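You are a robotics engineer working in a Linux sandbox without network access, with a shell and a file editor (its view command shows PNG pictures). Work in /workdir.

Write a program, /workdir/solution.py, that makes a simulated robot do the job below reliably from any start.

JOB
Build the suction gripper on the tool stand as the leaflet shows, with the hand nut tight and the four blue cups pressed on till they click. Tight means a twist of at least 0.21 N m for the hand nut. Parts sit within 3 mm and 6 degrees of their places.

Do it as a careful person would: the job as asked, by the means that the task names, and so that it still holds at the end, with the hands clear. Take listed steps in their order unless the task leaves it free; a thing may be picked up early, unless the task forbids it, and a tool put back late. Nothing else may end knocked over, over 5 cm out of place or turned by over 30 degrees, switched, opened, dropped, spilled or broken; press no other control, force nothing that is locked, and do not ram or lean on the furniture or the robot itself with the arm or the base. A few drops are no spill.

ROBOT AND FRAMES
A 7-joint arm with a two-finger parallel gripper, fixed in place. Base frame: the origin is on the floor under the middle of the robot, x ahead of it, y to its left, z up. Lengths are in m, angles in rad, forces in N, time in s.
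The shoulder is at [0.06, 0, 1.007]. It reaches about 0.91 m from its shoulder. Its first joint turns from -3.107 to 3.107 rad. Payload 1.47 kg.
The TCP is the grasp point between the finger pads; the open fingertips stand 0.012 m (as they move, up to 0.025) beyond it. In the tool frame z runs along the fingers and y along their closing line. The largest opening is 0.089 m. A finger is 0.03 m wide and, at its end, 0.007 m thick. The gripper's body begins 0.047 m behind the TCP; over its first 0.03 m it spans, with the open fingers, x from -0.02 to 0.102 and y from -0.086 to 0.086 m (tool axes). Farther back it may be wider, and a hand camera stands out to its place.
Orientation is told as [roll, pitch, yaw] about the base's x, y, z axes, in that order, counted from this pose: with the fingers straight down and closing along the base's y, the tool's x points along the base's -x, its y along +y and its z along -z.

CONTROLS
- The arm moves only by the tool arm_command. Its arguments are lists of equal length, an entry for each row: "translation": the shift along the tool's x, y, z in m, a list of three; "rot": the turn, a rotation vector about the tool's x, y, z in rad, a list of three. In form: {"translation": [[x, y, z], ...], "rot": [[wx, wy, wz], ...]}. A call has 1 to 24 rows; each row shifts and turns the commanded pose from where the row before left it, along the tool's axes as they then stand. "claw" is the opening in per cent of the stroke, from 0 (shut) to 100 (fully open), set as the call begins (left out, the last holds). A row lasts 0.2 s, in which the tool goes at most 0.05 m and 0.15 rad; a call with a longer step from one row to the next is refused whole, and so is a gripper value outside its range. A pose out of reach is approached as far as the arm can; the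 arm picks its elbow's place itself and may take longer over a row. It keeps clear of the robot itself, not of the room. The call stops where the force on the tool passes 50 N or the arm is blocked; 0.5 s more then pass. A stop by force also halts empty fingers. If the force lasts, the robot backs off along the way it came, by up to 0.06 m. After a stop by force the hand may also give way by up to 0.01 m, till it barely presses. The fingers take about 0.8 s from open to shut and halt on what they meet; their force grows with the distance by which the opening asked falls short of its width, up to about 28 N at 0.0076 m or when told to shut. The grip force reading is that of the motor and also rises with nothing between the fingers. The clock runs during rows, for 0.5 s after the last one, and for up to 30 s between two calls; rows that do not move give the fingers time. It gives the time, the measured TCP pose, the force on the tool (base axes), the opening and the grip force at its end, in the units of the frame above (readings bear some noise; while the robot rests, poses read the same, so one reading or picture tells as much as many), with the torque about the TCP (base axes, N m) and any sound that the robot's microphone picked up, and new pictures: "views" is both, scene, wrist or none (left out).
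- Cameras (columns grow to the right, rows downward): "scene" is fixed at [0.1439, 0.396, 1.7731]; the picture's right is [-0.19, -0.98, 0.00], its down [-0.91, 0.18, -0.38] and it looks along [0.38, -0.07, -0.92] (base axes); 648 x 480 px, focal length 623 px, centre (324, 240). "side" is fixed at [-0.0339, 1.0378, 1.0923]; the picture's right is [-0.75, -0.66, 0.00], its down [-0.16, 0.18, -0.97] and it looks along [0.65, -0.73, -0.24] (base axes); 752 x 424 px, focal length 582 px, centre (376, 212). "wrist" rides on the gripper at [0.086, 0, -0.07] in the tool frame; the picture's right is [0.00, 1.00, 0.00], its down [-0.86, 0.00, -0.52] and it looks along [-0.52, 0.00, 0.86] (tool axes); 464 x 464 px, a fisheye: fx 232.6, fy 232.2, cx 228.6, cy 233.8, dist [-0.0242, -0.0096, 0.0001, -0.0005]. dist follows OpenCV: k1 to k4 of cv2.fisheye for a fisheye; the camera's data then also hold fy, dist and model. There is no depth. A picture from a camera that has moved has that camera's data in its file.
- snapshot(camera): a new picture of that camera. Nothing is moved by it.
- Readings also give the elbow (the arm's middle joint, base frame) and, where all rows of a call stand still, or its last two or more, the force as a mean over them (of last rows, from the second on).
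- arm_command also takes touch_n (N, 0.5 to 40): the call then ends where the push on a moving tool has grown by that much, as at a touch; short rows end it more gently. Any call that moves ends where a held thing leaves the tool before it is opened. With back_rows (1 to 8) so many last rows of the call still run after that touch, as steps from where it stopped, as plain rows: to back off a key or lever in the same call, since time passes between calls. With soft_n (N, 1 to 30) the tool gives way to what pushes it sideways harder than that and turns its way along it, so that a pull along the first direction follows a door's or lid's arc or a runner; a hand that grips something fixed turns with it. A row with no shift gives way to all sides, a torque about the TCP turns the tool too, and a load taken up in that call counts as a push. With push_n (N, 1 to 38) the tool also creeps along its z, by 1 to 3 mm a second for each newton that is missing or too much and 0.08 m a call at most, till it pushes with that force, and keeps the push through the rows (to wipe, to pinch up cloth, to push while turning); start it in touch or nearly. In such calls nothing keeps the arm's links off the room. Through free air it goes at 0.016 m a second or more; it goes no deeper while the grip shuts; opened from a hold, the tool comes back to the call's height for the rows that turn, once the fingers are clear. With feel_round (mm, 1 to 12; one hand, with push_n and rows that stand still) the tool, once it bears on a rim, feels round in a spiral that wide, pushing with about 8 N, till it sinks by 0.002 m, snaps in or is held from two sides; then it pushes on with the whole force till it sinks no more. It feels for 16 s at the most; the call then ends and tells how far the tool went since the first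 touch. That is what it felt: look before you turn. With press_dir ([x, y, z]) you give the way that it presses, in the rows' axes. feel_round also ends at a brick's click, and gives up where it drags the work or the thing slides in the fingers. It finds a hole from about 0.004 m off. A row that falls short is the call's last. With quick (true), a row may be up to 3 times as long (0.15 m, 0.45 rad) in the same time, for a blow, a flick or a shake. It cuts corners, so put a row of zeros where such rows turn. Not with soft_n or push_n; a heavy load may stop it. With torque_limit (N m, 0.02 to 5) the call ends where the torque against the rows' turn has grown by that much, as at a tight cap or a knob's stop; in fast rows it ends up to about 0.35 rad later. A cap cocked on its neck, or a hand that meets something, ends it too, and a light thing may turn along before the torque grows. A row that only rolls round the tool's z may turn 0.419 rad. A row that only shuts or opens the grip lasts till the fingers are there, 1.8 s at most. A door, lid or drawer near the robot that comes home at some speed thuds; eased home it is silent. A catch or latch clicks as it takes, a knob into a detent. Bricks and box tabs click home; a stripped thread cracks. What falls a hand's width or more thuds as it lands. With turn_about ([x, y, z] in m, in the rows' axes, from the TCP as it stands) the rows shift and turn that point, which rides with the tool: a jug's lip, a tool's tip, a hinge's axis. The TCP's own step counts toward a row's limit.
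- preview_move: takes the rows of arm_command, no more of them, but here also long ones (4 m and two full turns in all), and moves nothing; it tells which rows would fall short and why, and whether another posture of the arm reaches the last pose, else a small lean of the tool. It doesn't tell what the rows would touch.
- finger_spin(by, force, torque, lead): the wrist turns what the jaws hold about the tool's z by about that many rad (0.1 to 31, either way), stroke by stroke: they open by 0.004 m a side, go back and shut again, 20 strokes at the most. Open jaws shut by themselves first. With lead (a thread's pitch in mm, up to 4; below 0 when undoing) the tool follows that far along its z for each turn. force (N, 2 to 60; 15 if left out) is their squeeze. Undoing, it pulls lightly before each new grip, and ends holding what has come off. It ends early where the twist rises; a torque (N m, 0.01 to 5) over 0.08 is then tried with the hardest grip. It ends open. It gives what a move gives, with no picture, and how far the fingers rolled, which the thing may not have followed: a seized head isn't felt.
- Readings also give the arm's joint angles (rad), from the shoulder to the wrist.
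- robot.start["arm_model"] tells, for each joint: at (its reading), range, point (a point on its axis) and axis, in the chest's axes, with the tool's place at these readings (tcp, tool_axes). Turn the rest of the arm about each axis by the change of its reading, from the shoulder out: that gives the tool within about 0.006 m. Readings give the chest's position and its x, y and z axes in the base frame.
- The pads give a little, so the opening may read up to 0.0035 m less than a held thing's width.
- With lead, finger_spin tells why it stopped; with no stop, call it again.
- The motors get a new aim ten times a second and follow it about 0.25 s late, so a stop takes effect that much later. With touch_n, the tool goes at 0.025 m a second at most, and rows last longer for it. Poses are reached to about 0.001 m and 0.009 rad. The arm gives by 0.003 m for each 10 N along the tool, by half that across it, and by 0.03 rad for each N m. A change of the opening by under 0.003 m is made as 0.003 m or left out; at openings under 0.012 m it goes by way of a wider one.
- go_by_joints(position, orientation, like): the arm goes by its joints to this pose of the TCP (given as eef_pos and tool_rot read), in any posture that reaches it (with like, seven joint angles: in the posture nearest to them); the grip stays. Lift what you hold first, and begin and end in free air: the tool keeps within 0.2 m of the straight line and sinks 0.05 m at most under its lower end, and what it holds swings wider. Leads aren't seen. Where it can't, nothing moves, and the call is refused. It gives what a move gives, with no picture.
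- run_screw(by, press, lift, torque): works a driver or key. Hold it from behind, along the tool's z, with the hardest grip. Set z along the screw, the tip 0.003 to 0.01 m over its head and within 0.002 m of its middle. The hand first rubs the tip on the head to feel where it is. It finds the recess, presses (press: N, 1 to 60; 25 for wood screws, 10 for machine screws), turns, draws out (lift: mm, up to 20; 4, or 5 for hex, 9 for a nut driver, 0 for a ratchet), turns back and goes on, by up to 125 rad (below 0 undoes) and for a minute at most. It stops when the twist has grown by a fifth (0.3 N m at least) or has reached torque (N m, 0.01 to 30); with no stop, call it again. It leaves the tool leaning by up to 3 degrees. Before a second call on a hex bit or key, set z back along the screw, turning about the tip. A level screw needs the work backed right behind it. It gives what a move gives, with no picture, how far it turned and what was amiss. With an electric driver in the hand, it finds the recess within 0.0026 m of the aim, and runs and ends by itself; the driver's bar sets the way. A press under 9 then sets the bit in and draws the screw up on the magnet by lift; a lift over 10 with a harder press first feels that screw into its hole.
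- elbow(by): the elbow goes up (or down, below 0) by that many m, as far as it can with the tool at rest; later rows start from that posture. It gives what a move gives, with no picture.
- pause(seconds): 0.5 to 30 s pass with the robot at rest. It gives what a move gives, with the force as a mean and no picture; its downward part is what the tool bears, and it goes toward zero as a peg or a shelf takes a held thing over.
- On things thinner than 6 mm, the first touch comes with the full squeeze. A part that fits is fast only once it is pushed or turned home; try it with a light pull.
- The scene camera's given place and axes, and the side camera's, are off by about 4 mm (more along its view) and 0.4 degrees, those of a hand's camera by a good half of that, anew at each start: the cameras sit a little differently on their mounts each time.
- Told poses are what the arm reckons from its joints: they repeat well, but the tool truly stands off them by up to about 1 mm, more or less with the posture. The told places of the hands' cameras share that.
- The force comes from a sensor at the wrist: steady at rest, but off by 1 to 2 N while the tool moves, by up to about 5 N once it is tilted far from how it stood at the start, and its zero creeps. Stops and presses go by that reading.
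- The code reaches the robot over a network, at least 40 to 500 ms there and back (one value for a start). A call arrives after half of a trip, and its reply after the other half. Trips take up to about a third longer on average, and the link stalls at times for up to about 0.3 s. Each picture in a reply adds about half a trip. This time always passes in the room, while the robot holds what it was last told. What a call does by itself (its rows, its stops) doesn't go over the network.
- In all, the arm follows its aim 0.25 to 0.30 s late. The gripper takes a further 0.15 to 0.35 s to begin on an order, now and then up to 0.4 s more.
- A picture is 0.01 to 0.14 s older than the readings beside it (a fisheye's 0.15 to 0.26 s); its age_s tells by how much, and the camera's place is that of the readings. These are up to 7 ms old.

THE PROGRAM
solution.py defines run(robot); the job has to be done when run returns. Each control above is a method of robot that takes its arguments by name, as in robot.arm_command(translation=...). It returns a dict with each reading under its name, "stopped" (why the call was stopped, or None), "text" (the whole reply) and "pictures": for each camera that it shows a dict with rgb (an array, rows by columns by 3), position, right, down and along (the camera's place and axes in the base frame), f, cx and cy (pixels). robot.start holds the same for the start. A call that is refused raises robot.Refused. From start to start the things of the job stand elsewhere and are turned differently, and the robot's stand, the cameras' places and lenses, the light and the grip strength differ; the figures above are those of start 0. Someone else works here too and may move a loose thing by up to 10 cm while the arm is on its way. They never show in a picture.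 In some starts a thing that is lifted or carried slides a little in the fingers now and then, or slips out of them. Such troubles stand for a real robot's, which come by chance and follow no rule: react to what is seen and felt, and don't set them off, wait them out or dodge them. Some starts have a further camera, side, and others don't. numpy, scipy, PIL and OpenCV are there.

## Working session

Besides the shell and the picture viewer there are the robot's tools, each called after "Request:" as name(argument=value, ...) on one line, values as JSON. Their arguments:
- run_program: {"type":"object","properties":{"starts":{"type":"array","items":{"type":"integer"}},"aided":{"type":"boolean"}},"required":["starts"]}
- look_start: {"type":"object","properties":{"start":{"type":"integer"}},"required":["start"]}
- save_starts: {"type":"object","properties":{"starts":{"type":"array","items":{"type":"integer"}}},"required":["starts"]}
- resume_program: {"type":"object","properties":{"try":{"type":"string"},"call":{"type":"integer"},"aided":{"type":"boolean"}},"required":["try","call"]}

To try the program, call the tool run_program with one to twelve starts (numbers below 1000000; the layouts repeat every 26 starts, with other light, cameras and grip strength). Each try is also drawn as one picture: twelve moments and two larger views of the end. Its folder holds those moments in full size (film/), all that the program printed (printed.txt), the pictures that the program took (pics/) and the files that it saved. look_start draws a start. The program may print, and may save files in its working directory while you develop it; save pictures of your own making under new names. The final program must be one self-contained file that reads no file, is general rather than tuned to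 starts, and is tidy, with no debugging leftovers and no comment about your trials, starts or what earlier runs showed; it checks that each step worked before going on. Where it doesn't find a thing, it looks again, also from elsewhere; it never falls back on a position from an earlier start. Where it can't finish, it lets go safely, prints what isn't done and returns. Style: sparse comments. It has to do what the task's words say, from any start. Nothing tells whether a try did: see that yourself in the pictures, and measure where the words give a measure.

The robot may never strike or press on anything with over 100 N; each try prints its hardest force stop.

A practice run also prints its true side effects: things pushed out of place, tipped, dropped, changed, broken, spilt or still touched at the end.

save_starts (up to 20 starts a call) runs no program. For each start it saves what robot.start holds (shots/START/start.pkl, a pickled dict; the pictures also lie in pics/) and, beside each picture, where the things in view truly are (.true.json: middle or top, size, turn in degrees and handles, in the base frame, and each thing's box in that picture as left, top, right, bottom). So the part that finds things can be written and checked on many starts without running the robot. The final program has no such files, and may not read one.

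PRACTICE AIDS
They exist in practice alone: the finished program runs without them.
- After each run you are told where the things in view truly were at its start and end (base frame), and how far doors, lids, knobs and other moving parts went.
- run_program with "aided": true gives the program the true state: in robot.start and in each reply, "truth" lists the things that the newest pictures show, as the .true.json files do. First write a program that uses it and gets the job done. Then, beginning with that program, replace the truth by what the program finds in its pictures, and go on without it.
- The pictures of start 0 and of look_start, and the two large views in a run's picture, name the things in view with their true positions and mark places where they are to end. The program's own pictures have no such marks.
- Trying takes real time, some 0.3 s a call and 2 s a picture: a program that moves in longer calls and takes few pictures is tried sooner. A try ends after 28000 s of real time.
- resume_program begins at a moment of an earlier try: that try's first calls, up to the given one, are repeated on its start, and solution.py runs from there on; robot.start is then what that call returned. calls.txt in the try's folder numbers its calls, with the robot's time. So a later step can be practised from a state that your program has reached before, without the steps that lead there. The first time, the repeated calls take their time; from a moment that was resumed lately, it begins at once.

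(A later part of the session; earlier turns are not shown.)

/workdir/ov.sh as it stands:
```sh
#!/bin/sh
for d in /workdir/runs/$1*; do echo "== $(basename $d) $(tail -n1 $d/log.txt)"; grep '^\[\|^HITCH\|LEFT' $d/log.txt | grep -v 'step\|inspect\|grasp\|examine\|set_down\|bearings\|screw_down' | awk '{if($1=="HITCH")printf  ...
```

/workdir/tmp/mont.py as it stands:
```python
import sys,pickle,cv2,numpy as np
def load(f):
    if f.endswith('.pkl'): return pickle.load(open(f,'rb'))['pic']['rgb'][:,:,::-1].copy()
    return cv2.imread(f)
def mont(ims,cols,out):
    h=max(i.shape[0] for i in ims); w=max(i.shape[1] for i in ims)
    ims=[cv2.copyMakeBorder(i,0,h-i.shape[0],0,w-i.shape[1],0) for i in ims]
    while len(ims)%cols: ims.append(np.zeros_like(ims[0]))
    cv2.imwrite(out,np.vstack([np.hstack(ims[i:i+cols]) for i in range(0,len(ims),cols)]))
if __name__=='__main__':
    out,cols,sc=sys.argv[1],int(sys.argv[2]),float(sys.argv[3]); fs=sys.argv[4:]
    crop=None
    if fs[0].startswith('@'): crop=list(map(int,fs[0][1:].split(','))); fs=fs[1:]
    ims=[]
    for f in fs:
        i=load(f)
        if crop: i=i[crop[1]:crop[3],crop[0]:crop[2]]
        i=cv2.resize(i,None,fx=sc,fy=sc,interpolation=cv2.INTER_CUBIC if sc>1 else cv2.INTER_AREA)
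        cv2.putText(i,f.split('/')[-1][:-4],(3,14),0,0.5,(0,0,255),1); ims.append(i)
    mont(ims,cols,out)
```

Request:
run_program(starts=[304,305,306,307,308,309,310,311,312,313,314,315], aided=true)

```text
start 304: the program ran to its end; ended at 1069 s after 455 calls; force stops 0; side effects: none; picture: runs/033_start304/film.png
truly, at the start (base frame, m): cross manifold middle [0.408, 0.526, 0.75], turned -132.0 degrees; cross retainer middle [0.69, 0.47, 0.758], turned -90.0 degrees; brass stem middle [0.714, -0.003, 0.769], turned 147.0 degrees; brass stem middle [0.42, 0.223, 0.769], turned 95.0 degrees; brass stem middle [0.681, 0.293, 0.769], turned -159.0 degrees; brass stem middle [0.714, 0.105, 0.769], turned 82.0 degrees; suction cup middle [0.429, 0.357, 0.754], turned -178.0 degrees; suction cup middle [0.543, 0.157, 0.759], turned -178.0 degrees; suction cup middle [0.476, 0.304, 0.754], turned -130.0 degrees; suction cup middle [0.672, -0.094, 0.754], turned 18.0 degrees; hand nut middle [0.608, 0.077, 0.754], turned 60.0 degrees
truly, at the end (base frame, m): cross manifold middle [0.591, 0.3, 0.785], turned 180.0 degrees; cross retainer middle [0.591, 0.3, 0.801], turned -90.0 degrees; brass stem middle [0.541, 0.301, 0.809], turned 175.0 degrees; brass stem middle [0.591, 0.351, 0.809], turned 97.0 degrees; brass stem middle [0.641, 0.301, 0.809], turned -140.0 degrees; brass stem middle [0.59, 0.25, 0.809], turned 99.0 degrees; suction cup middle [0.59, 0.25, 0.845], turned 164.0 degrees; suction cup middle [0.591, 0.351, 0.845], turned -162.0 degrees; suction cup middle [0.641, 0.301, 0.845], turned -141.0 degrees; suction cup middle [0.541, 0.301, 0.845], turned 59.0 degrees; hand nut middle [0.59, 0.3, 0.813], turned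 62.0 degrees; leaflet middle [0.889, 0.197, 0.873], turned -84.0 degrees
The gripper is built.

start 305: the program ran to its end; ended at 1344 s after 626 calls; force stops 0; side effects: none; picture: runs/033_start305/film.png
truly, at the start (base frame, m): cross manifold middle [0.483, 0.446, 0.75], turned -26.0 degrees; cross retainer middle [0.69, 0.37, 0.758], turned -90.0 degrees; brass stem middle [0.385, 0.084, 0.769], turned -98.0 degrees; brass stem middle [0.716, 0.006, 0.769], turned -118.0 degrees; brass stem middle [0.731, -0.143, 0.769], turned 54.0 degrees; brass stem middle [0.562, 0.144, 0.769], turned -145.0 degrees; suction cup middle [0.725, 0.228, 0.754], turned -60.0 degrees; suction cup middle [0.608, -0.03, 0.759], turned 109.0 degrees; suction cup middle [0.687, 0.168, 0.754], turned -156.0 degrees; suction cup middle [0.456, 0.038, 0.754], turned 108.0 degrees; hand nut middle [0.567, 0.059, 0.754], turned -17.0 degrees
truly, at the end (base frame, m): cross manifold middle [0.59, 0.2, 0.785], turned -91.0 degrees; cross retainer middle [0.591, 0.201, 0.801], turned -91.0 degrees; brass stem middle [0.541, 0.202, 0.809], turned -81.0 degrees; brass stem middle [0.64, 0.2, 0.809], turned -100.0 degrees; brass stem middle [0.592, 0.251, 0.809], turned 91.0 degrees; brass stem middle [0.59, 0.151, 0.809], turned -89.0 degrees; suction cup middle [0.64, 0.2, 0.845], turned -60.0 degrees; suction cup middle [0.592, 0.251, 0.845], turned 138.0 degrees; suction cup middle [0.59, 0.151, 0.845], turned -121.0 degrees; suction cup middle [0.541, 0.202, 0.845], turned 124.0 degrees; hand nut middle [0.59, 0.2, 0.813], turned -49.0 degrees
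Hitch: the part left the fingers
Hitch: the nut does not go on
The gripper is built.

start 306: the program ran to its end; ended at 1043 s after 607 calls; force stops 0; side effects: none; picture: runs/033_start306/film.png
truly, at the start (base frame, m): cross manifold middle [0.492, 0.525, 0.75], turned -37.0 degrees; cross retainer middle [0.69, 0.52, 0.758], turned -90.0 degrees; brass stem middle [0.49, 0.389, 0.769], turned 116.0 degrees; brass stem middle [0.704, 0.298, 0.769], turned -109.0 degrees; brass stem middle [0.415, 0.333, 0.769], turned 172.0 degrees; brass stem middle [0.723, 0.253, 0.769], turned -83.0 degrees; suction cup middle [0.586, -0.016, 0.754], turned 49.0 degrees; suction cup middle [0.456, 0.267, 0.754], turned -128.0 degrees; suction cup middle [0.607, 0.052, 0.759], turned -36.0 degrees; suction cup middle [0.77, 0.168, 0.754], turned -101.0 degrees; hand nut middle [0.736, 0.394, 0.749], turned 58.0 degrees
truly, at the end (base frame, m): cross manifold middle [0.59, 0.35, 0.785], turned -91.0 degrees; cross retainer middle [0.591, 0.35, 0.801], turned -91.0 degrees; brass stem middle [0.591, 0.401, 0.809], turned 111.0 degrees; brass stem middle [0.541, 0.351, 0.809], turned -86.0 degrees; brass stem middle [0.64, 0.35, 0.809], turned 161.0 degrees; brass stem middle [0.59, 0.301, 0.809], turned -64.0 degrees; suction cup middle [0.64, 0.35, 0.845], turned 85.0 degrees; suction cup middle [0.591, 0.401, 0.845], turned -102.0 degrees; suction cup middle [0.59, 0.301, 0.845], turned -8.0 degrees; suction cup middle [0.541, 0.351, 0.845], turned -101.0 degrees; hand nut middle [0.59, 0.35, 0.813], turned -7.0 degrees
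Hitch: the part left the fingers
Hitch: the part left the fingers
The gripper is built.

start 307: the program ran to its end; ended at 1115 s after 576 calls; force stops 0; side effects: none; picture: runs/033_start307/film.png
truly, at the start (base frame, m): cross manifold middle [0.466, 0.26, 0.75], turned -3.0 degrees; cross retainer middle [0.69, 0.27, 0.758], turned -90.0 degrees; brass stem middle [0.598, -0.089, 0.774], turned -6.0 degrees; brass stem middle [0.45, -0.153, 0.769], turned 1.0 degrees; brass stem middle [0.472, 0.061, 0.769], turned -51.0 degrees; brass stem middle [0.683, -0.065, 0.769], turned 32.0 degrees; suction cup middle [0.661, 0.045, 0.754], turned -126.0 degrees; suction cup middle [0.514, 0.14, 0.754], turned -50.0 degrees; suction cup middle [0.393, 0.098, 0.754], turned 70.0 degrees; suction cup middle [0.703, -0.252, 0.754], turned -100.0 degrees; hand nut middle [0.702, 0.129, 0.749], turned -109.0 degrees
truly, at the end (base frame, m): cross manifold middle [0.59, 0.1, 0.785], turned -91.0 degrees; cross retainer middle [0.591, 0.1, 0.801], turned -91.0 degrees; brass stem middle [0.592, 0.15, 0.809], turned 18.0 degrees; brass stem middle [0.59, 0.05, 0.809], turned 27.0 degrees; brass stem middle [0.641, 0.099, 0.809], turned -50.0 degrees; brass stem middle [0.54, 0.1, 0.809], turned 57.0 degrees; suction cup middle [0.592, 0.15, 0.845], turned -68.0 degrees; suction cup middle [0.641, 0.099, 0.845], turned -1.0 degrees; suction cup middle [0.54, 0.1, 0.845], turned 67.0 degrees; suction cup middle [0.59, 0.05, 0.845], turned -73.0 degrees; hand nut middle [0.59, 0.1, 0.813], turned -120.0 degrees; leaflet middle [0.885, 0.162, 0.873], turned -89.0 degrees
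Hitch: a part has been moved
The gripper is built.

start 308: the program ran to its end; ended at 1275 s after 578 calls; force stops 0; side effects: none; picture: runs/033_start308/film.png
truly, at the start (base frame, m): cross manifold middle [0.459, 0.298, 0.75], turned 61.0 degrees; cross retainer middle [0.69, 0.27, 0.758], turned -90.0 degrees; brass stem middle [0.458, -0.099, 0.769], turned -6.0 degrees; brass stem middle [0.455, 0.159, 0.769], turned 4.0 degrees; brass stem middle [0.49, 0.115, 0.769], turned -159.0 degrees; brass stem middle [0.483, -0.169, 0.769], turned -86.0 degrees; suction cup middle [0.504, 0.053, 0.754], turned 72.0 degrees; suction cup middle [0.719, -0.12, 0.754], turned -53.0 degrees; suction cup middle [0.7, 0.076, 0.754], turned -3.0 degrees; suction cup middle [0.806, -0.216, 0.754], turned 59.0 degrees; hand nut middle [0.434, 0.095, 0.749], turned -166.0 degrees
truly, at the end (base frame, m): cross manifold middle [0.591, 0.099, 0.785], turned 0.0 degrees; cross retainer middle [0.591, 0.099, 0.801], turned -89.0 degrees; brass stem middle [0.591, 0.05, 0.809], turned 13.0 degrees; brass stem middle [0.641, 0.1, 0.809], turned -87.0 degrees; brass stem middle [0.541, 0.099, 0.809], turned -161.0 degrees; brass stem middle [0.59, 0.149, 0.809], turned -49.0 degrees; suction cup middle [0.541, 0.099, 0.845], turned 76.0 degrees; suction cup middle [0.591, 0.05, 0.845], turned -37.0 degrees; suction cup middle [0.641, 0.1, 0.845], turned -69.0 degrees; suction cup middle [0.59, 0.15, 0.845], turned 92.0 degrees; hand nut middle [0.59, 0.1, 0.813], turned 168.0 degrees; leaflet middle [0.9, 0.043, 0.873], turned -86.0 degrees
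Hitch: the part left the fingers
Hitch: the part left the fingers
The gripper is built.

start 309: the program ran to its end; ended at 1003 s after 473 calls; force stops 0; side effects: none; picture: runs/033_start309/film.png
truly, at the start (base frame, m): cross manifold middle [0.474, 0.586, 0.75], turned 174.0 degrees; cross retainer middle [0.69, 0.57, 0.758], turned -90.0 degrees; brass stem middle [0.7, 0.352, 0.769], turned -35.0 degrees; brass stem middle [0.583, 0.248, 0.774], turned 134.0 degrees; brass stem middle [0.496, 0.027, 0.769], turned 27.0 degrees; brass stem middle [0.709, 0.236, 0.769], turned 72.0 degrees; suction cup middle [0.551, 0.447, 0.754], turned -94.0 degrees; suction cup middle [0.414, 0.339, 0.754], turned 8.0 degrees; suction cup middle [0.474, 0.342, 0.754], turned -100.0 degrees; suction cup middle [0.525, 0.079, 0.754], turned 172.0 degrees; hand nut middle [0.769, 0.077, 0.749], turned 56.0 degrees
truly, at the end (base frame, m): cross manifold middle [0.591, 0.4, 0.785], turned 90.0 degrees; cross retainer middle [0.59, 0.399, 0.801], turned -90.0 degrees; brass stem middle [0.541, 0.4, 0.809], turned -27.0 degrees; brass stem middle [0.591, 0.35, 0.809], turned 139.0 degrees; brass stem middle [0.64, 0.4, 0.809], turned 64.0 degrees; brass stem middle [0.591, 0.45, 0.809], turned 71.0 degrees; suction cup middle [0.591, 0.35, 0.845], turned -12.0 degrees; suction cup middle [0.591, 0.45, 0.845], turned 5.0 degrees; suction cup middle [0.541, 0.4, 0.845], turned -146.0 degrees; suction cup middle [0.64, 0.4, 0.845], turned 114.0 degrees; hand nut middle [0.59, 0.4, 0.813], turned 46.0 degrees
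Hitch: a part has been moved
The gripper is built.

start 310: the program ran to its end; ended at 1085 s after 477 calls; force stops 0; side effects: none; picture: runs/033_start310/film.png
truly, at the start (base frame, m): cross manifold middle [0.458, 0.332, 0.75], turned 24.0 degrees; cross retainer middle [0.69, 0.37, 0.758], turned -90.0 degrees; brass stem middle [0.765, 0.202, 0.769], turned -13.0 degrees; brass stem middle [0.76, -0.019, 0.769], turned -85.0 degrees; brass stem middle [0.722, -0.001, 0.769], turned -12.0 degrees; brass stem middle [0.735, 0.154, 0.769], turned 56.0 degrees; suction cup middle [0.637, 0.27, 0.754], turned 112.0 degrees; suction cup middle [0.555, -0.17, 0.754], turned -94.0 degrees; suction cup middle [0.607, 0.017, 0.759], turned 97.0 degrees; suction cup middle [0.462, 0.181, 0.754], turned -132.0 degrees; hand nut middle [0.738, 0.09, 0.749], turned 144.0 degrees
truly, at the end (base frame, m): cross manifold middle [0.591, 0.199, 0.785], turned 0.0 degrees; cross retainer middle [0.591, 0.2, 0.801], turned -90.0 degrees; brass stem middle [0.541, 0.199, 0.809], turned 5.0 degrees; brass stem middle [0.591, 0.249, 0.809], turned -126.0 degrees; brass stem middle [0.591, 0.149, 0.809], turned 3.0 degrees; brass stem middle [0.641, 0.199, 0.809], turned 62.0 degrees; suction cup middle [0.541, 0.199, 0.845], turned 87.0 degrees; suction cup middle [0.591, 0.249, 0.845], turned -51.0 degrees; suction cup middle [0.591, 0.149, 0.845], turned 111.0 degrees; suction cup middle [0.641, 0.199, 0.845], turned -160.0 degrees; hand nut middle [0.59, 0.2, 0.813], turned 131.0 degrees
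The gripper is built.

start 311: the program ran to its end; ended at 906 s after 458 calls; force stops 0; side effects: none; picture: runs/033_start311/film.png
truly, at the start (base frame, m): cross manifold middle [0.505, 0.323, 0.75], turned -154.0 degrees; cross retainer middle [0.74, 0.37, 0.758], turned -90.0 degrees; brass stem middle [0.658, 0.077, 0.774], turned 157.0 degrees; brass stem middle [0.73, -0.142, 0.769], turned -90.0 degrees; brass stem middle [0.738, 0.108, 0.769], turned -132.0 degrees; brass stem middle [0.558, 0.046, 0.774], turned -130.0 degrees; suction cup middle [0.737, 0.219, 0.754], turned -78.0 degrees; suction cup middle [0.448, 0.148, 0.754], turned 43.0 degrees; suction cup middle [0.654, -0.003, 0.759], turned -84.0 degrees; suction cup middle [0.792, 0.058, 0.754], turned -106.0 degrees; hand nut middle [0.816, -0.092, 0.749], turned -133.0 degrees
truly, at the end (base frame, m): cross manifold middle [0.64, 0.2, 0.785], turned 179.0 degrees; cross retainer middle [0.641, 0.2, 0.801], turned -91.0 degrees; brass stem middle [0.591, 0.202, 0.809], turned -154.0 degrees; brass stem middle [0.64, 0.151, 0.809], turned -76.0 degrees; brass stem middle [0.642, 0.251, 0.809], turned -141.0 degrees; brass stem middle [0.691, 0.2, 0.809], turned -117.0 degrees; suction cup middle [0.591, 0.202, 0.845], turned -64.0 degrees; suction cup middle [0.642, 0.251, 0.845], turned 46.0 degrees; suction cup middle [0.691, 0.2, 0.845], turned -64.0 degrees; suction cup middle [0.64, 0.151, 0.845], turned -131.0 degrees; hand nut middle [0.64, 0.2, 0.813], turned -128.0 degrees
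The gripper is built.

start 312: the program ran to its end; ended at 944 s after 450 calls; force stops 0; side effects: none; picture: runs/033_start312/film.png
truly, at the start (base frame, m): cross manifold middle [0.507, 0.601, 0.75], turned 15.0 degrees; cross retainer middle [0.69, 0.52, 0.758], turned -90.0 degrees; brass stem middle [0.67, 0.344, 0.769], turned 136.0 degrees; brass stem middle [0.743, 0.258, 0.769], turned -3.0 degrees; brass stem middle [0.454, 0.302, 0.769], turned -47.0 degrees; brass stem middle [0.7, 0.27, 0.769], turned 123.0 degrees; suction cup middle [0.52, 0.288, 0.754], turned 115.0 degrees; suction cup middle [0.399, 0.265, 0.754], turned -6.0 degrees; suction cup middle [0.555, 0.188, 0.759], turned -150.0 degrees; suction cup middle [0.471, -0.041, 0.754], turned -88.0 degrees; hand nut middle [0.569, 0.453, 0.749], turned -63.0 degrees
truly, at the end (base frame, m): cross manifold middle [0.591, 0.35, 0.785], turned 0.0 degrees; cross retainer middle [0.591, 0.35, 0.801], turned -90.0 degrees; brass stem middle [0.641, 0.35, 0.809], turned 136.0 degrees; brass stem middle [0.59, 0.3, 0.809], turned 17.0 degrees; brass stem middle [0.591, 0.401, 0.809], turned -69.0 degrees; brass stem middle [0.541, 0.35, 0.809], turned 147.0 degrees; suction cup middle [0.541, 0.351, 0.845], turned 97.0 degrees; suction cup middle [0.59, 0.3, 0.845], turned -14.0 degrees; suction cup middle [0.591, 0.401, 0.845], turned -100.0 degrees; suction cup middle [0.641, 0.35, 0.845], turned -51.0 degrees; hand nut middle [0.59, 0.35, 0.813], turned -172.0 degrees
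Hitch: the part left the fingers
The gripper is built.

start 313: the program ran to its end; ended at 911 s after 547 calls; force stops 0; side effects: none; picture: runs/033_start313/film.png
truly, at the start (base frame, m): cross manifold middle [0.538, 0.344, 0.75], turned -91.0 degrees; cross retainer middle [0.69, 0.27, 0.758], turned -90.0 degrees; brass stem middle [0.732, -0.212, 0.769], turned 147.0 degrees; brass stem middle [0.591, 0.232, 0.769], turned -30.0 degrees; brass stem middle [0.699, 0.172, 0.769], turned -31.0 degrees; brass stem middle [0.451, -0.167, 0.769], turned -89.0 degrees; suction cup middle [0.657, 0.04, 0.754], turned 122.0 degrees; suction cup middle [0.406, 0.126, 0.754], turned 108.0 degrees; suction cup middle [0.537, 0.067, 0.754], turned -144.0 degrees; suction cup middle [0.71, 0.109, 0.754], turned -25.0 degrees; hand nut middle [0.723, -0.145, 0.749], turned 9.0 degrees
truly, at the end (base frame, m): cross manifold middle [0.59, 0.1, 0.785], turned -86.0 degrees; cross retainer middle [0.589, 0.101, 0.818], turned -175.0 degrees; brass stem middle [0.587, 0.15, 0.809], turned 127.0 degrees; brass stem middle [0.592, 0.051, 0.81], turned -40.0 degrees; brass stem middle [0.639, 0.104, 0.81], turned -32.0 degrees; brass stem middle [0.541, 0.097, 0.809], turned -50.0 degrees; suction cup middle [0.657, 0.04, 0.754], turned 122.0 degrees; suction cup middle [0.406, 0.126, 0.754], turned 108.0 degrees; suction cup middle [0.424, 0.25, 0.754], turned -137.0 degrees; suction cup middle [0.71, 0.109, 0.754], turned -25.0 degrees; hand nut middle [0.723, -0.145, 0.749], turned 9.0 degrees; leaflet middle [0.868, 0.112, 0.873], turned -91.0 degrees
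Hitch: the part left the fingers
Hitch: the part left the fingers
Hitch: the fingers did not close on the retainer
Hitch: the fingers did not close on the retainer
Hitch: no stem is to be found
Hitch: no stem is to be found
Hitch: no stem is to be found
Not done: 1 x stem, 1 x retainer, 1 x nut, 4 x cup, tightening the nut

start 314: the program ran to its end; ended at 953 s after 473 calls; force stops 0; side effects: none; picture: runs/033_start314/film.png
truly, at the start (base frame, m): cross manifold middle [0.41, 0.414, 0.75], turned 21.0 degrees; cross retainer middle [0.74, 0.47, 0.758], turned -90.0 degrees; brass stem middle [0.475, 0.265, 0.769], turned 57.0 degrees; brass stem middle [0.59, 0.244, 0.769], turned -46.0 degrees; brass stem middle [0.615, 0.178, 0.774], turned 92.0 degrees; brass stem middle [0.683, 0.211, 0.769], turned 65.0 degrees; suction cup middle [0.626, 0.405, 0.754], turned 85.0 degrees; suction cup middle [0.503, 0.114, 0.754], turned 25.0 degrees; suction cup middle [0.693, -0.06, 0.754], turned -133.0 degrees; suction cup middle [0.777, 0.191, 0.754], turned 78.0 degrees; hand nut middle [0.716, 0.369, 0.749], turned 92.0 degrees
truly, at the end (base frame, m): cross manifold middle [0.641, 0.3, 0.785], turned 0.0 degrees; cross retainer middle [0.641, 0.301, 0.801], turned -90.0 degrees; brass stem middle [0.691, 0.3, 0.809], turned 12.0 degrees; brass stem middle [0.641, 0.25, 0.809], turned -49.0 degrees; brass stem middle [0.641, 0.349, 0.809], turned 105.0 degrees; brass stem middle [0.591, 0.3, 0.809], turned 177.0 degrees; suction cup middle [0.641, 0.25, 0.845], turned 28.0 degrees; suction cup middle [0.641, 0.349, 0.845], turned 42.0 degrees; suction cup middle [0.691, 0.3, 0.845], turned -102.0 degrees; suction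 cup middle [0.591, 0.3, 0.845], turned 92.0 degrees; hand nut middle [0.64, 0.3, 0.813], turned 65.0 degrees
Hitch: a part has been moved
The gripper is built.

start 315: the program ran to its end; ended at 874 s after 451 calls; force stops 0; side effects: none; picture: runs/033_start315/film.png
truly, at the start (base frame, m): cross manifold middle [0.403, 0.051, 0.75], turned -87.0 degrees; cross retainer middle [0.69, 0.27, 0.758], turned -90.0 degrees; brass stem middle [0.674, 0.048, 0.769], turned 122.0 degrees; brass stem middle [0.555, 0.039, 0.769], turned -114.0 degrees; brass stem middle [0.734, 0.061, 0.769], turned 14.0 degrees; brass stem middle [0.439, -0.079, 0.769], turned 113.0 degrees; suction cup middle [0.518, 0.241, 0.754], turned 168.0 degrees; suction cup middle [0.743, -0.219, 0.754], turned 95.0 degrees; suction cup middle [0.55, -0.296, 0.754], turned -58.0 degrees; suction cup middle [0.596, -0.122, 0.759], turned 79.0 degrees; hand nut middle [0.718, -0.106, 0.749], turned 80.0 degrees
truly, at the end (base frame, m): cross manifold middle [0.59, 0.1, 0.785], turned -91.0 degrees; cross retainer middle [0.591, 0.1, 0.801], turned -91.0 degrees; brass stem middle [0.59, 0.05, 0.809], turned 121.0 degrees; brass stem middle [0.541, 0.101, 0.809], turned -72.0 degrees; brass stem middle [0.641, 0.1, 0.809], turned -16.0 degrees; brass stem middle [0.591, 0.15, 0.809], turned 141.0 degrees; suction cup middle [0.541, 0.101, 0.845], turned 153.0 degrees; suction cup middle [0.641, 0.1, 0.845], turned 124.0 degrees; suction cup middle [0.591, 0.15, 0.845], turned -12.0 degrees; suction cup middle [0.59, 0.05, 0.845], turned 62.0 degrees; hand nut middle [0.59, 0.1, 0.813], turned 121.0 degrees; leaflet middle [0.88, 0.03, 0.873], turned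 -91.0 degrees
The gripper is built.
```

```bash
cd /workdir && ./ov.sh 033_start313; ./ov.sh 033_start305; n=$(grep -n "grasp.*" runs/033_start313/log.txt | wc -l); grep -n "^\[\|HITCH" runs/033_start313/log.txt | sed -n '40,90p' | cut -c1-140
```

```text
== 033_start313 END 547 calls 1284 s
[1]overview [25]move_aside:cup [59]m [96]m !the part left the fingers | [136]recover [164]m [192]m [247]m [284]m !the part left the fingers | [286]recover [298]move_aside:retainer !the fingers did not close on the retainer | [306]recover [330]m [347]move_aside:retainer !the fingers did not close on the retainer | [357]recover LEFT stem [365]overview [383]overview [401]overview !no stem is to be found | [419]recover [428]overview [446]overview [464]overview !no stem is to be found | [482]recover [491]overview [509]overview [527]overview !no stem is to be found | 
== 033_start305 END 626 calls 1686 s
[1]overview [25]move_aside:stem [62]m !the part left the fingers | [103]recover [115]move_aside:stem [150]m [175]m [231]m [267]m [312]m [344]m !the nut does not go on | [379]recover [409]m [453]tighten [486]m [525]m [566]m [603]m 
374:[270] step t=424.0
377:[270] examine retainer [690.4 269.4  16. ] y-0.3 a[0. 0.] t=424.0
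383:[274] grasp  t=431.3
394:[284] mount  t=443.9
397:HITCH the part left the fingers
398:[286] recover t=446.6
403:[290] inspect t=456.1
409:[294] step t=460.2
412:[294] examine retainer [685.4 266.1   0. ] y0.0 a[0. 0.] t=460.2
418:[298] move_aside retainer [677.3 262.3   8.9] y1.6 a[-10.6 -14.5] t=467.6
420:[298] grasp  t=467.6
429:HITCH the fingers did not close on the retainer
430:[306] recover t=478.9
433:[308] inspect t=482.4
439:[312] step t=487.0
444:[314] examine retainer [682.3 264.5   0. ] y0.0 a[0. 0.] t=492.0
451:[318] grasp  t=498.4
464:[330] mount  t=515.6
475:[339] inspect retainer [590.9  98.3  59.1] y-89.8 a[0.2 0.9] t=536.1
485:[343] step t=540.2
486:[343] examine retainer [590.2  98.9  76. ] y-92.3 a[-14.8  11.7] t=540.2
498:[347] move_aside retainer [589.8  99.1  77. ] y-92.7 a[-14.9  14. ] t=546.1
500:[347] grasp  t=546.1
511:HITCH the fingers did not close on the retainer
512:[357] recover t=558.3
517:[361] inspect t=564.5
527:[365] step t=568.9
528:[365] overview  t=568.9
548:[383] overview  t=605.0
564:[401] overview  t=642.6
580:HITCH no stem is to be found
581:[419] recover t=675.0
585:[422] inspect t=681.6
591:[426] step t=685.8
594:[428] overview  t=690.1
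610:[446] overview  t=718.6
626:[464] overview  t=754.5
642:HITCH no stem is to be found
643:[482] recover t=790.0
647:[485] inspect t=796.4
653:[489] step t=800.6
656:[491] overview  t=805.0
672:[509] overview  t=835.2
688:[527] overview  t=872.0
704:HITCH no stem is to be found
```

View /workdir/runs/033_start313/film.png

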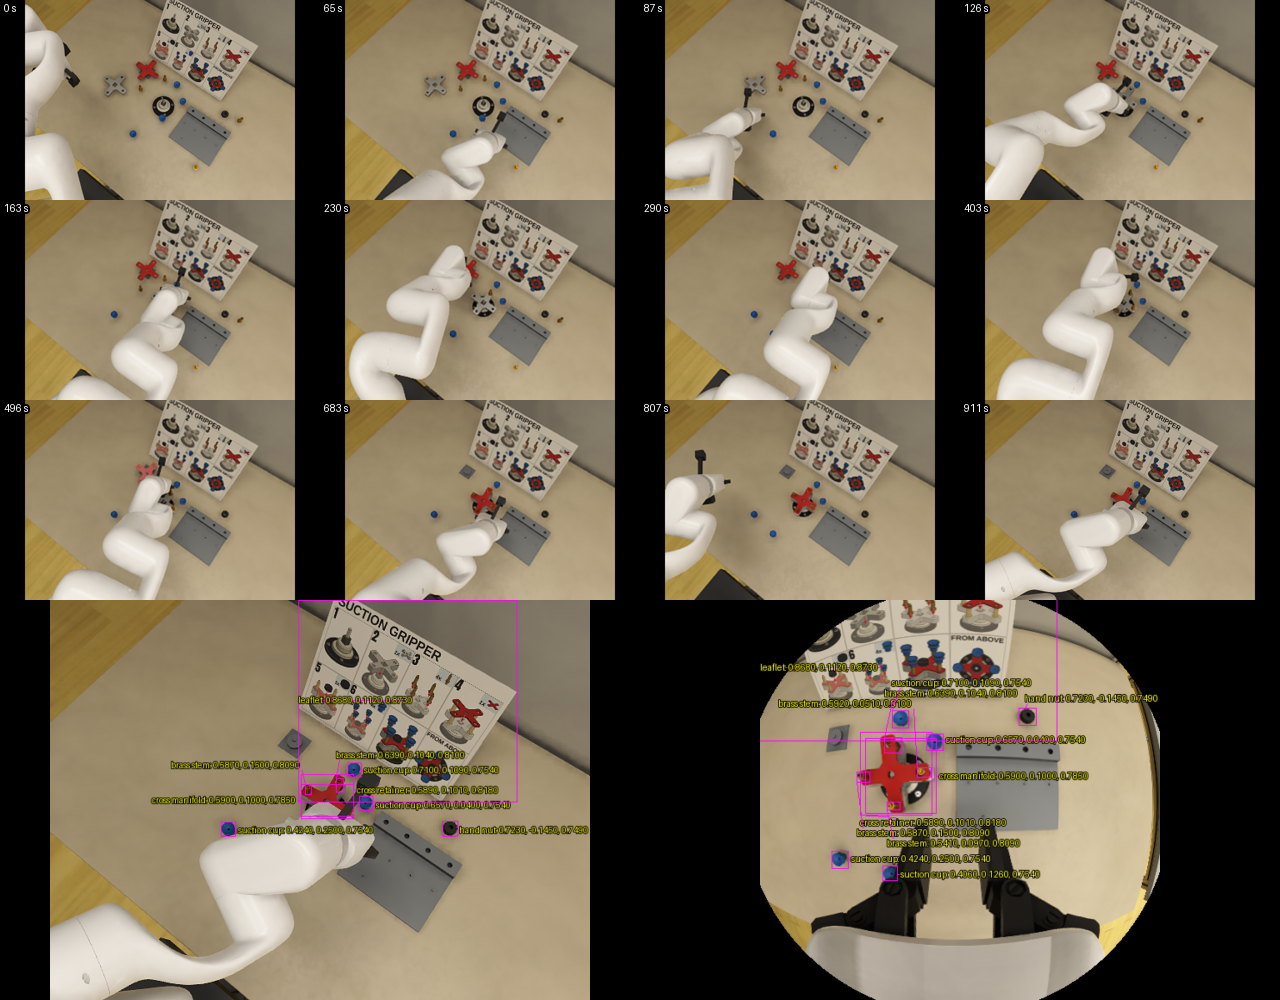

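```bash
cd /workdir && sed -n '383,527p' runs/033_start313/log.txt | cut -c1-200
```

```text
[274] grasp  t=431.3
  .275 arm n8 claw=42.8 p[640.4 270.   99.3] F[-0.7, 0.1, 0.3] T0.0 w37.6 g0 j-0.8  
  fit@276 sight retainer [689.7 269.5  16. ] y-0.0 a[-0.  0.] d[-0.1  0.   0. ] s0.97 | err [-0.3 -0.5  0.3] tilt 0 yaw -90.0
  .277 arm n2  p[640.7 269.1 100.4] F[-0.5, 0.0, 0.8] T0.01 w37.6 g0 j-0.8  
  +278 arm n8 touch_n=6 p[640.7 268.5  43.9] F[-0.8, -0.2, 0.5] T0.02 w37.6 g0 j-0.7  
  .279 arm n2  p[640.6 270.   40.8] F[-0.9, 0.0, 0.6] T0.01 w37.6 g0 j-0.7  
  fit@280 sight retainer [689.7 269.5  16. ] y-0.1 a[-0.  0.] d[0.  0.1 0. ] s0.86 | err [-0.3 -0.5  0.3] tilt 0 yaw -90.0
  .281 arm n1 claw=0 p[640.5 270.   40.8] F[-0.9, -0.1, 0.7] T0.01 w26.0 g28 j-0.7  
  held@282 retainer [689.9 269.6  16.6] y-0.5 a[0.2 0.4] d[ 0.5  0.3 -0.4] | err [-0.1 -0.4  0.9] tilt 0 yaw -90.0
  .283 arm n4  p[640.2 270.1  56.1] F[-0.8, 0.1, -0.2] T0.0 w26.0 g28 j-0.7  
  .284 arm n2  p[640.2 269.8  76.1] F[-0.9, 0.7, -0.1] T-0.04 w26.0 g29 j-0.7  
[284] mount  t=443.9
  +285 arm n24  p[640.4 270.9 145.5] F[-1.1, 0.1, 0.7] T-0.01 w0.0 g23 j-0.9  STOP stopped in row 6: the held thing left the tool; the commanded pose is now the measured one
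  .286 pau n0 seconds=0.6 p[640.4 270.8 145.3] F[-0.9, -0.2, 0.1] T0.01 w0.0 g23 j-0.9  
HITCH the part left the fingers
[286] recover t=446.6
  .287 arm n1 claw=33.8 p[640.4 270.8 145.3] F[-0.9, -0.1, 0.1] T0.0 w29.9 g0 j-0.9  
  .288 arm n1  p[640.3 270.7 154.2] F[-0.8, 0.6, 0.2] T-0.03 w29.9 g0 j-0.9  
  .289 arm n10  p[467.3 190.5 275.3] F[-0.7, -0.1, 0.0] T-0.01 w29.9 g0 j-2.4  
  .290 go_ n0  p[467.1 190.3 275.4] F[-0.6, 0.1, 0.2] T-0.02 w29.9 g0 j0.5  
[290] inspect t=456.1
  .291 arm n6 claw=33.8 p[482.4 165.6 175.5] F[-1.0, 0.4, 0.7] T-0.03 w29.9 g0 j0.8  
  .293 arm n8 claw=33.8 p[514.2  -2.2 176.9] F[-0.9, 0.3, 0.3] T-0.03 w29.9 g0 j0.3  
  fit@294 follow group [-0.1 -0.1 -0. ] y0.0 a[-0. -0.] d[-0.1 -0.   0. ] s0.71 
  fit@294 follow group [ 0.1 -1.   0. ] y0.1 a[-0.  0.] d[-0. -0.  0.] s0.71 
  spot retainer ['0.52 [685.4 266.1   0. ] y0.0 a[0. 0.]']
[294] step t=460.2
  plan cup 0.7s cost 0.42 swivel -0.80 tilt 0.00 -> [640.6  98.7  91.8] swivel 0.00 lean 0.00
  plan cup 0.4s cost 3.34 swivel 0.20 tilt -0.00 -> [640.6  98.7  91.8] swivel 0.00 lean 0.00
[294] examine retainer [685.4 266.1   0. ] y0.0 a[0. 0.] t=460.2
  .295 arm n11 claw=33.8 p[635.8 152.4 115.1] F[-0.9, 0.3, 0.3] T-0.03 w29.9 g0 j0.3  
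  .297 arm n8 claw=33.8 p[568.9 309.1 115.4] F[-0.7, -0.1, 0.1] T-0.01 w29.9 g0 j-0.2  
  fit@298 best_fit retainer [677.3 262.3   8.9] y1.6 a[-10.6 -14.5] d[-8.5 -4.4  8.8] s0.39 | err [ 1.9  4.7 -7.9] tilt 18 yaw -86.0
  fit@298 best_fit retainer [675.4 258.8  16. ] y3.4 a[-0. -0.] d[-1.5 -2.9  0. ] s0.29 | err [ 0.4  1.8 -0.7] tilt 18 yaw -86.0
  fit@298 best_fit retainer [681.8 264.6  -0. ] y3.8 a[-0. -0.] d[-3.6 -1.6 -0. ] s0.20 | err [  6.8   7.6 -16.7] tilt 18 yaw -86.0
[298] move_aside retainer [677.3 262.3   8.9] y1.6 a[-10.6 -14.5] t=467.6
  plan retainer 0.1s cost 0.17 swivel -0.34 tilt 0.39 -> [433.8 417.    0. ] swivel 0.00 lean 0.00
[298] grasp  t=467.6
  .299 arm n8 claw=42.8 p[631.3 255.9 106.4] F[-0.5, 0.2, 0.1] T-0.02 w38.1 g0 j0.1  
  fit@300 sight retainer [675.1 259.4   8.9] y1.1 a[-10.7 -14.4] d[-2.2 -2.9  0. ] s0.54 | err [-0.3  1.8 -7.9] tilt 18 yaw -86.0
  .301 arm n2  p[629.3 252.8 106.5] F[-0.4, 0.0, 0.2] T-0.01 w38.1 g0 j0.1  
  +302 arm n9 touch_n=6 p[629.7 252.4  40.2] F[-0.3, -0.1, 0.4] T0.01 w38.1 g0 j0.1  
  .303 arm n2  p[629.7 252.3  39.6] F[-0.6, 0.3, 0.6] T-0.03 w38.1 g0 j0.1  
  .304 arm n2  p[629.7 252.4  38.5] F[-0.8, 0.0, 0.7] T-0.02 w38.1 g0 j0.1  
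  fit@305 sight retainer [675.7 261.1   8.9] y0.8 a[-10.8 -14.4] d[0.6 1.7 0. ] s0.36 | err [ 0.3  3.5 -7.9] tilt 18 yaw -86.0
  .306 arm n1 claw=0 p[629.6 252.4  38.5] F[-0.7, -0.2, 0.7] T-0.01 w0.0 g23 j0.1  
HITCH the fingers did not close on the retainer
[306] recover t=478.9
  .307 arm n1 claw=33.8 p[629.6 252.4  38.5] F[-0.8, 0.0, 0.6] T-0.02 w29.9 g0 j0.1  
  .308 arm n8  p[629.3 252.3 118.4] F[-0.8, -0.1, 0.0] T-0.01 w29.9 g0 j0.1  
[308] inspect t=482.4
  .309 arm n8 claw=33.8 p[482.9 165.3 174.9] F[-0.4, 0.3, 0.4] T-0.02 w29.9 g0 j-0.1  
  .311 arm n8 claw=33.8 p[513.6  -1.5 177.1] F[-0.5, 0.2, 0.5] T-0.02 w29.9 g0 j-0.6  
  fit@312 follow group [0.  0.2 0. ] y-0.0 a[0. 0.] d[0.  0.2 0. ] s0.70 
  fit@312 follow group [-0.1  0.3  0. ] y-0.0 a[0. 0.] d[ 0. -0.  0.] s0.70 
  spot retainer ['0.48 [682.3 264.5   0. ] y0.0 a[0. 0.]']
[312] step t=487.0
  .313 arm n6  p[510.   -1.9 275.3] F[-0.5, 0.3, 0.6] T-0.02 w29.9 g0 j-0.4  
  .314 go_ n0  p[509.7  -1.6 274.9] F[-0.8, 0.0, 0.6] T0.01 w29.9 g0 j0.5  
  plan cup 0.7s cost 0.42 swivel -0.80 tilt 0.00 -> [640.6  98.8  91.8] swivel 0.00 lean 0.00
  plan cup 0.4s cost 3.37 swivel 0.20 tilt -0.00 -> [640.6  98.8  91.8] swivel 0.00 lean 0.00
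[314] examine retainer [682.3 264.5   0. ] y0.0 a[0. 0.] t=492.0
  .315 arm n12 claw=33.8 p[632.  151.2 115.9] F[-0.3, 0.0, 0.4] T0.0 w29.9 g0 j0.4  
  .317 arm n8 claw=33.8 p[566.2 307.6 115.5] F[-0.7, -0.1, 0.7] T-0.01 w29.9 g0 j-0.0  
  fit@318 best_fit retainer [677.9 265.1   2.5] y0.9 a[-3.1 -5.2] d[-4.5  0.4  2.5] s0.27 | err [  2.8   6.9 -14.2] tilt 18 yaw -90.0
  fit@318 best_fit retainer [675.  264.3   0. ] y0.7 a[0. 0.] d[-2.8 -0.6  0. ] s0.29 | err [ -0.    6.3 -16.7] tilt 18 yaw -90.0
  fit@318 best_fit retainer [681.7 265.2  -0. ] y0.5 a[-0.  0.] d[-0.6  0.8 -0. ] s0.19 | err [  6.7   7.2 -16.7] tilt 18 yaw -90.0
  plan retainer 0.1s cost 2.11 swivel 1.25 tilt 0.45 -> [590.3  99.   59. ] swivel -0.18 lean 0.00
[318] grasp  t=498.4
  .319 arm n17 claw=42.8 p[675.7 215.6  99.6] F[-0.4, -0.2, 0.4] T-0.02 w38.1 g0 j0.9  
  fit@320 sight retainer [674.6 259.4   0. ] y-1.3 a[0. 0.] d[-0.4 -4.9  0. ] s0.46 | err [ -0.4   1.4 -16.7] tilt 18 yaw -90.0
  .321 arm n2  p[673.7 209.7 101.4] F[-0.4, 0.1, 0.1] T-0.02 w38.1 g0 j0.9  
  .322 arm n2  p[673.8 210.6 100.3] F[0.0, -0.3, 0.5] T0.0 w38.1 g0 j0.9  
  .323 arm n2  p[673.6 210.4 100.2] F[-0.3, -0.1, 0.5] T0.0 w38.1 g0 j0.9  
  +324 arm n9 touch_n=6 p[673.8 210.   31.5] F[0.0, 0.2, 0.1] T0.01 w38.1 g0 j0.9  
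  .325 arm n2  p[674.  209.9  30.9] F[-0.4, 0.0, 0.2] T-0.01 w38.1 g0 j0.9  
  fit@326 sight retainer [673.6 259.3   0. ] y-0.8 a[0. 0.] d[-0.9 -0.1  0. ] s0.21 | err [ -1.4   1.3 -16.7] tilt 18 yaw -90.0
  .327 arm n1 claw=0 p[674.  209.9  31. ] F[-0.1, -0.1, 0.4] T0.02 w26.4 g28 j0.9  
  held@328 retainer [674.9 258.5  17.4] y-3.4 a[-11.9 -12.2] d[  6.7  -0.4 -16. ] | err [-0.6  0.   0.6] tilt 18 yaw -91.0
  .329 arm n4  p[673.4 210.2  46.4] F[-0.1, -0.1, -0.4] T0.0 w26.4 g28 j0.9  
  .330 arm n2  p[673.5 209.9  65.8] F[0.1, -0.1, -0.9] T0.0 w26.4 g28 j0.9  
[330] mount  t=515.6
  .331 arm n24  p[540.8  98.7 150.9] F[-0.7, 0.0, 0.2] T0.0 w26.4 g28 j0.8  
  .332 arm n3  p[540.5  98.8 139.3] F[-0.4, -0.3, 0.2] T0.02 w26.4 g28 j0.8  
  .333 arm n2  p[540.4  98.7 139.9] F[-0.4, 0.0, 0.0] T0.0 w26.4 g28 j0.8  
  held@334 retainer [589.1  98.3 125.8] y-91.7 a[-12.2  12.3] d[-0.   1.1  0.4] | err [-0.3 -0.2  0. ] tilt 17 yaw -179.0
  fit@334 line_up group [-1.4  0.7  0. ] y-0.0 a[ 0. -0.] d[-1.4  0.7 -0. ] s0.19 
  .335 arm n2  p[540.9  99.8 140.8] F[-0.7, -0.1, 0.0] T0.01 w26.4 g28 j0.8  
  +336 arm n23 touch_n=3 p[540.8  99.4 107.1] F[0.0, 0.1, 0.0] T-0.01 w26.4 g28 j0.7  
  +337 arm n12 touch_n=3 p[541.3  99.4  90.3] F[-0.4, 0.0, 1.6] T0.01 w26.4 g28 j0.6  
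  .338 arm n1 claw=42.8 p[541.4  99.5  90.3] F[-0.5, 0.0, 1.4] T0.0 w37.6 g0 j0.6  
  .339 arm n3  p[541.3 100.1 129.9] F[-0.3, 0.2, 0.5] T-0.02 w37.6 g0 j0.8  
[339] inspect retainer [590.9  98.3  59.1] y-89.8 a[0.2 0.9] t=536.1
  .340 arm n6 claw=33.8 p[483.2 165.4 176.4] F[-0.6, 0.0, 0.7] T0.0 w29.7 g0 j0.7  
  .342 arm n8 claw=33.8 p[514.   -1.2 176.3] F[-0.6, 0.0, 0.5] T0.0 w29.7 g0 j0.1  
  fit@343 follow group [ 0.2  0.  -0. ] y-0.0 a[-0.  0.] d[0.2 0.  0. ] s0.50 
  fit@343 follow group [-1.1  6.  -0. ] y-0.6 a[-0.  0.] d[-0.1 -0.2 -0. ] s0.51 
  fit@343 best_fit retainer [590.2  98.9  76. ] y-92.3 a[-14.8  11.7] d[-1.4  1.  16.7] s0.69 | err [ 0.6 -0.7  0.2] tilt 20 yaw -179.0
  fit@343 best_fit retainer [590.3  98.4  73.6] y-0.2 a[-10.6  10.5] d[-0.4 -0.  14.6] s0.56 | err [ 0.9 -1.2 -2.1] tilt 20 yaw -179.0
  fit@343 best_fit retainer [591.1  98.2  59. ] y-91.6 a[ 0. -0.] d[ 1.5 -1.1  0. ] s0.37 | err [  2.1  -1.8 -16.7] tilt 20 yaw -179.0
  fit@343 best_fit retainer [592.3  98.2  59. ] y-89.7 a[ 0. -0.] d[ 1.3 -0.1  0. ] s0.34 | err [  3.3  -1.8 -16.7] tilt 20 yaw -179.0
  fit@343 best_fit retainer [591.8  97.9  59. ] y-0.5 a[ 0. -0.] d[ 1.5 -0.9  0. ] s0.35 | err [  2.8  -2.1 -16.7] tilt 20 yaw -179.0
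[343] step t=540.2
[343] examine retainer [590.2  98.9  76. ] y-92.3 a[-14.8  11.7] t=540.2
  .344 arm n3 claw=33.8 p[522.1   0.1 176.2] F[-0.8, 0.0, 0.7] T0.0 w29.7 g0 j0.1  
  .346 arm n8 claw=33.8 p[489.6 166.8 176.6] F[-0.6, 0.4, 0.7] T-0.03 w29.7 g0 j0.6  
  fit@347 best_fit cup [658.5  39.8   1.7] y-0.1 a[-6.  -1.4] d[0.2 0.1 1.6] s0.80 | err [ 0.  -0.5  1.1] tilt 0
  fit@347 best_fit cup [657.3  39.1   0. ] y0.0 a[-0. -0.] d[ 0.2 -0.4  0. ] s0.78 | err [ 0.3 -0.9 -0.5] tilt 0
  fit@347 best_fit cup [657.3  39.1   0. ] y0.0 a[-0. -0.] d[ 0.4 -0.2  0. ] s0.79 | err [ 0.3 -0.9 -0.5] tilt 0
  fit@347 best_fit cup [710.4 109.2   0.8] y-0.6 a[-2.6 -2. ] d[ 0.1 -0.1  0.8] s0.80 | err [-0.3 -0.3  0.3] tilt 0
  fit@347 best_fit cup [710.1 108.7   0. ] y-0.6 a[-0. -0.] d[ 0.4 -0.   0. ] s0.82 | err [ 0.1 -0.3 -0.5] tilt 0
  spot retainer []
  fit@347 best_fit retainer [589.8  99.1  77. ] y-92.7 a[-14.9  14. ] d[-0.4  0.3  1. ] s0.78 | err [ 0.2 -0.4  1.2] tilt 20 yaw -179.0
  fit@347 best_fit retainer [590.6  98.8  59. ] y-91.9 a[-0. -0.] d[ 1.3 -0.8  0. ] s0.40 | err [  1.6  -1.2 -16.7] tilt 20 yaw -179.0
  fit@347 best_fit retainer [590.6  98.7  59. ] y-91.9 a[-0. -0.] d[ 1.  -0.6  0. ] s0.40 | err [  1.6  -1.3 -16.7] tilt 20 yaw -179.0
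[347] move_aside retainer [589.8  99.1  77. ] y-92.7 a[-14.9  14. ] t=546.1
  plan retainer 0.4s cost 0.26 swivel -0.26 tilt 0.36 -> [433.8 417.    0. ] swivel 0.00 lean 0.00
[347] grasp  t=546.1
  .348 arm n6 claw=42.8 p[546.7 103.2 136.4] F[-0.2, -0.1, 1.4] T0.01 w37.6 g0 j1.1  
  fit@349 sight retainer [590. 100.  77.] y-92.8 a[-14.9  14.1] d[ 0.1  1.  -0. ] s0.71 | err [0.4 0.6 1.2] tilt 20 yaw -179.0
  .350 arm n2  p[545.  105.2 136.3] F[-0.6, 0.1, 1.3] T0.01 w37.6 g0 j1.1  
  .351 arm n2  p[546.1 105.8 137.4] F[-0.7, -0.1, 0.7] T0.03 w37.6 g0 j1.1  
  .352 arm n2  p[546.9 104.9 136.5] F[-0.6, 0.1, 1.2] T0.02 w37.6 g0 j1.1  
  .353 arm n2  p[545.2 104.9 136.7] F[-0.7, 0.3, 0.8] T0.01 w37.6 g0 j1.1  
  +354 arm n4 touch_n=6 p[545.1 104.8 108.8] F[-0.9, 0.3, 1.2] T0.01 w37.6 g0 j1.1  
  .355 arm n2  p[546.  105.3 106.6] F[-0.7, 0.0, 1.4] T0.03 w37.6 g0 j1.0  
  fit@356 sight retainer [589.7  99.9  77. ] y-92.8 a[-14.9  14.1] d[-0.3 -0.2 -0. ] s0.75 | err [0.1 0.4 1.2] tilt 20 yaw -179.0
  .357 arm n1 claw=0 p[546.3 107.  107.9] F[-0.9, 2.3, 4.5] T0.01 w12.3 g28 j1.0  
HITCH the fingers did not close on the retainer
[357] recover t=558.3
  .358 arm n1 claw=33.8 p[545.7 104.7 106.5] F[-0.7, 0.2, 1.1] T0.01 w29.9 g0 j1.0  
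  .359 arm n6  p[546.3 104.1 159.3] F[-0.7, 0.1, 1.0] T0.02 w29.9 g0 j1.2  
  .360 arm n7  p[499.9  95.3 275. ] F[-0.6, 0.0, 0.7] T-0.01 w29.9 g0 j0.5  
  .361 go_ n0  p[500.1  95.3 275.3] F[-0.8, 0.2, 0.9] T-0.02 w29.9 g0 j0.6  
[361] inspect t=564.5
  .362 arm n7 claw=33.8 p[482.5 165.4 176.3] F[-0.4, 0.3, 0.9] T-0.02 w29.9 g0 j0.9  
  .364 arm n8 claw=33.8 p[513.9  -1.6 175.4] F[-0.2, 0.2, 0.3] T-0.01 w29.9 g0 j0.4  
  fit@365 follow group [-0.2  0.6 -0. ] y0.0 a[-0.  0.] d[-0.2  0.6  0. ] s0.30 
  fit@365 follow group [ 0.4 -2.4 -0. ] y0.2 a[-0.  0.] d[-0.   0.1  0. ] s0.25 
  fit@365 has_left stem [644.4 100.2  40.4] y-171.7 a[-0.  0.] d[3.7 2.1 0. ] s0.33 | err [ 5.4 -3.8 -0.3] tilt 1
  LEFT stem [640.7  98.1  40.4] y-171.7 a[-0.  0.] | err [ 1.7 -5.9 -0.3] tilt 1
  fit@365 has_left stem [591.   51.7  40.4] y0.3 a[-0.  0.] d[1.  2.5 0. ] s0.41 | err [-1.   0.7 -0.3] tilt 2
  spot retainer []
  spot stem []
[365] step t=568.9
```

```bash
cd /workdir && cat tmp/dev.py; sed -n '527,582p' runs/033_start313/log.txt | grep -v " arm n\| go_" | cut -c1-160; grep -h "best_fit \(manifold\|retainer\)" runs/032*/log.txt runs/033*/log.txt | awk '{for(i=1;i<=NF;i++) if($i ~ /^s[01]\./) print $3, substr($i,2,3)}' | sort | uniq -c
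```

```text
import sys,pickle,glob,time
sys.path.insert(0,'/workdir/tmp')
exec(''.join(open(f).read() for f in sorted(glob.glob('/workdir/src/[a-y]_*.py'))))
from mont import mont
np.set_printoptions(precision=3,suppress=True,linewidth=200)
def L(f): return pickle.load(open(f,'rb'))
def overlay(view,items,size=600,pad=10):
    us=[view.pixels(p(view.outline(s,p,[o for o in items if o[1] is not p])[:,:3])) for s,p in items]; u=np.vstack(us); lo=u.min(0)-pad; sc=size/(u.max(0)+pad-lo).max()
    im=cv2.warpAffine(view.rgb,np.array([[sc,0,-lo[0]*sc],[0,sc,-lo[1]*sc]]),(size,size),flags=cv2.INTER_CUBIC).clip(0,255).astype(np.uint8)[:,:,::-1].copy()
    for u,c in zip(us,[(0,255,0),(255,255,0),(255,0,255)]*9):
        for q in (u-lo)*sc: cv2.circle(im,tuple(q.round().astype(int)),1,c,-1)
    return im
SH={'manifold':MANIFOLD,'retainer':RETAINER,'stem':STEM,'cup':CUP,'nut':NUT}
def tthings(ts):
    out=[]
    for t in ts:
        sh=SH.get(t['name'].split()[-1])
        if sh: out.append((sh,Pose([*t['centre'][:2],t['foot_top_z'][0]],yawed(np.radians(t['yaw']))),t))
    return out
def V(f,trim=None,tone=None):
    d=L(f); r=d['last']; hand=Pose(r['eef_pos'],Rotation.from_euler('xyz',r['tool_rot']).as_matrix()@FINGERS_DOWN)
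    v=View(d['pic'],hand,r['width'],np.zeros(8) if trim is None else trim,tone); v.truth=d['truth']; return v
def bgr(v): return v.rgb.clip(0,255).astype(np.uint8)[:,:,::-1].copy()
def classes(v):
    c=v.colours; im=np.zeros_like(v.rgb)+60
    for n,col in (('grey',(200,200,200)),('dark',(0,200,0)),('brass',(0,220,255)),('red',(0,0,255)),('blue',(255,80,0))): im+=c[n][...,None]*(np.array(col)-im)
    im[~v.clear]*=.4
    return im.astype(np.uint8)
def ps(q): return f'{(q.p*1e3).round(1)} yaw {np.degrees(q.yaw):.1f} lean {np.degrees(q.lean):.1f}'
ALL={s.name:s for s in(STEM,CUP,NUT,MANIFOLD,RETAINER,STAND,TRAY,TRAY_FITTINGS,POST,LEAFLET)}
def job(f):
    st=L(f); b=Job.__new__(Job)
    for n in('fixtures','built','loose'): setattr(b,n,[Thing(ALL[a],Pose(p,R)) for a,p,R in st[n]])
    b.stand=of_shape(b.fixtures,STAND)[0]; b.load=None; b.shunned=[]; b.st=st
    d=f.rsplit('/',1)[0]; b.overviews=[V(f'{d}/v{n:03d}.pkl',st['trim'],st['tone']) for n in (3,5,7,9,11,13,15)]
    return b
def pp(p): return p and f'cost {p.cost:.2f} swivel {swivel(p.grasp):.2f} tilt {np.arcsin(p.grasp.R[2,0]):.2f} slack {slack(p.grasp)*1e3:.0f} tips {(fingertips(p.grasp,p.width)-TABLE)*1e3:.1f} -> {(p.place-UP*TABLE)*1e3} swivel {wrap(p.heading-bearing(p.place)):.2f} lean {p.lean:.2f}'
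[365] step t=568.9
[365] overview  t=568.9
  spot retainer []
  spot stem []
  spot retainer []
  spot stem []
  spot retainer []
  spot stem []
  spot retainer ['0.42 [590.5 102.9  70. ] y7.5 a[0. 0.]']
  spot stem []
  spot stem []
  spot stem []
[383] overview  t=605.0
  spot stem []
  spot stem []
  spot stem []
  spot stem []
  spot stem []
  spot stem []
[401] overview  t=642.6
  spot stem []
  spot stem []
  spot stem []
  spot stem []
  spot stem []
  spot stem []
HITCH no stem is to be found
[419] recover t=675.0
     13 manifold 0.6
     28 manifold 0.7
     76 manifold 0.8
     13 manifold 0.9
      1 retainer 0.1
      6 retainer 0.2
      4 retainer 0.3
      2 retainer 0.4
      1 retainer 0.5
      3 retainer 0.6
     18 retainer 0.7
     60 retainer 0.8
     67 retainer 0.9
```

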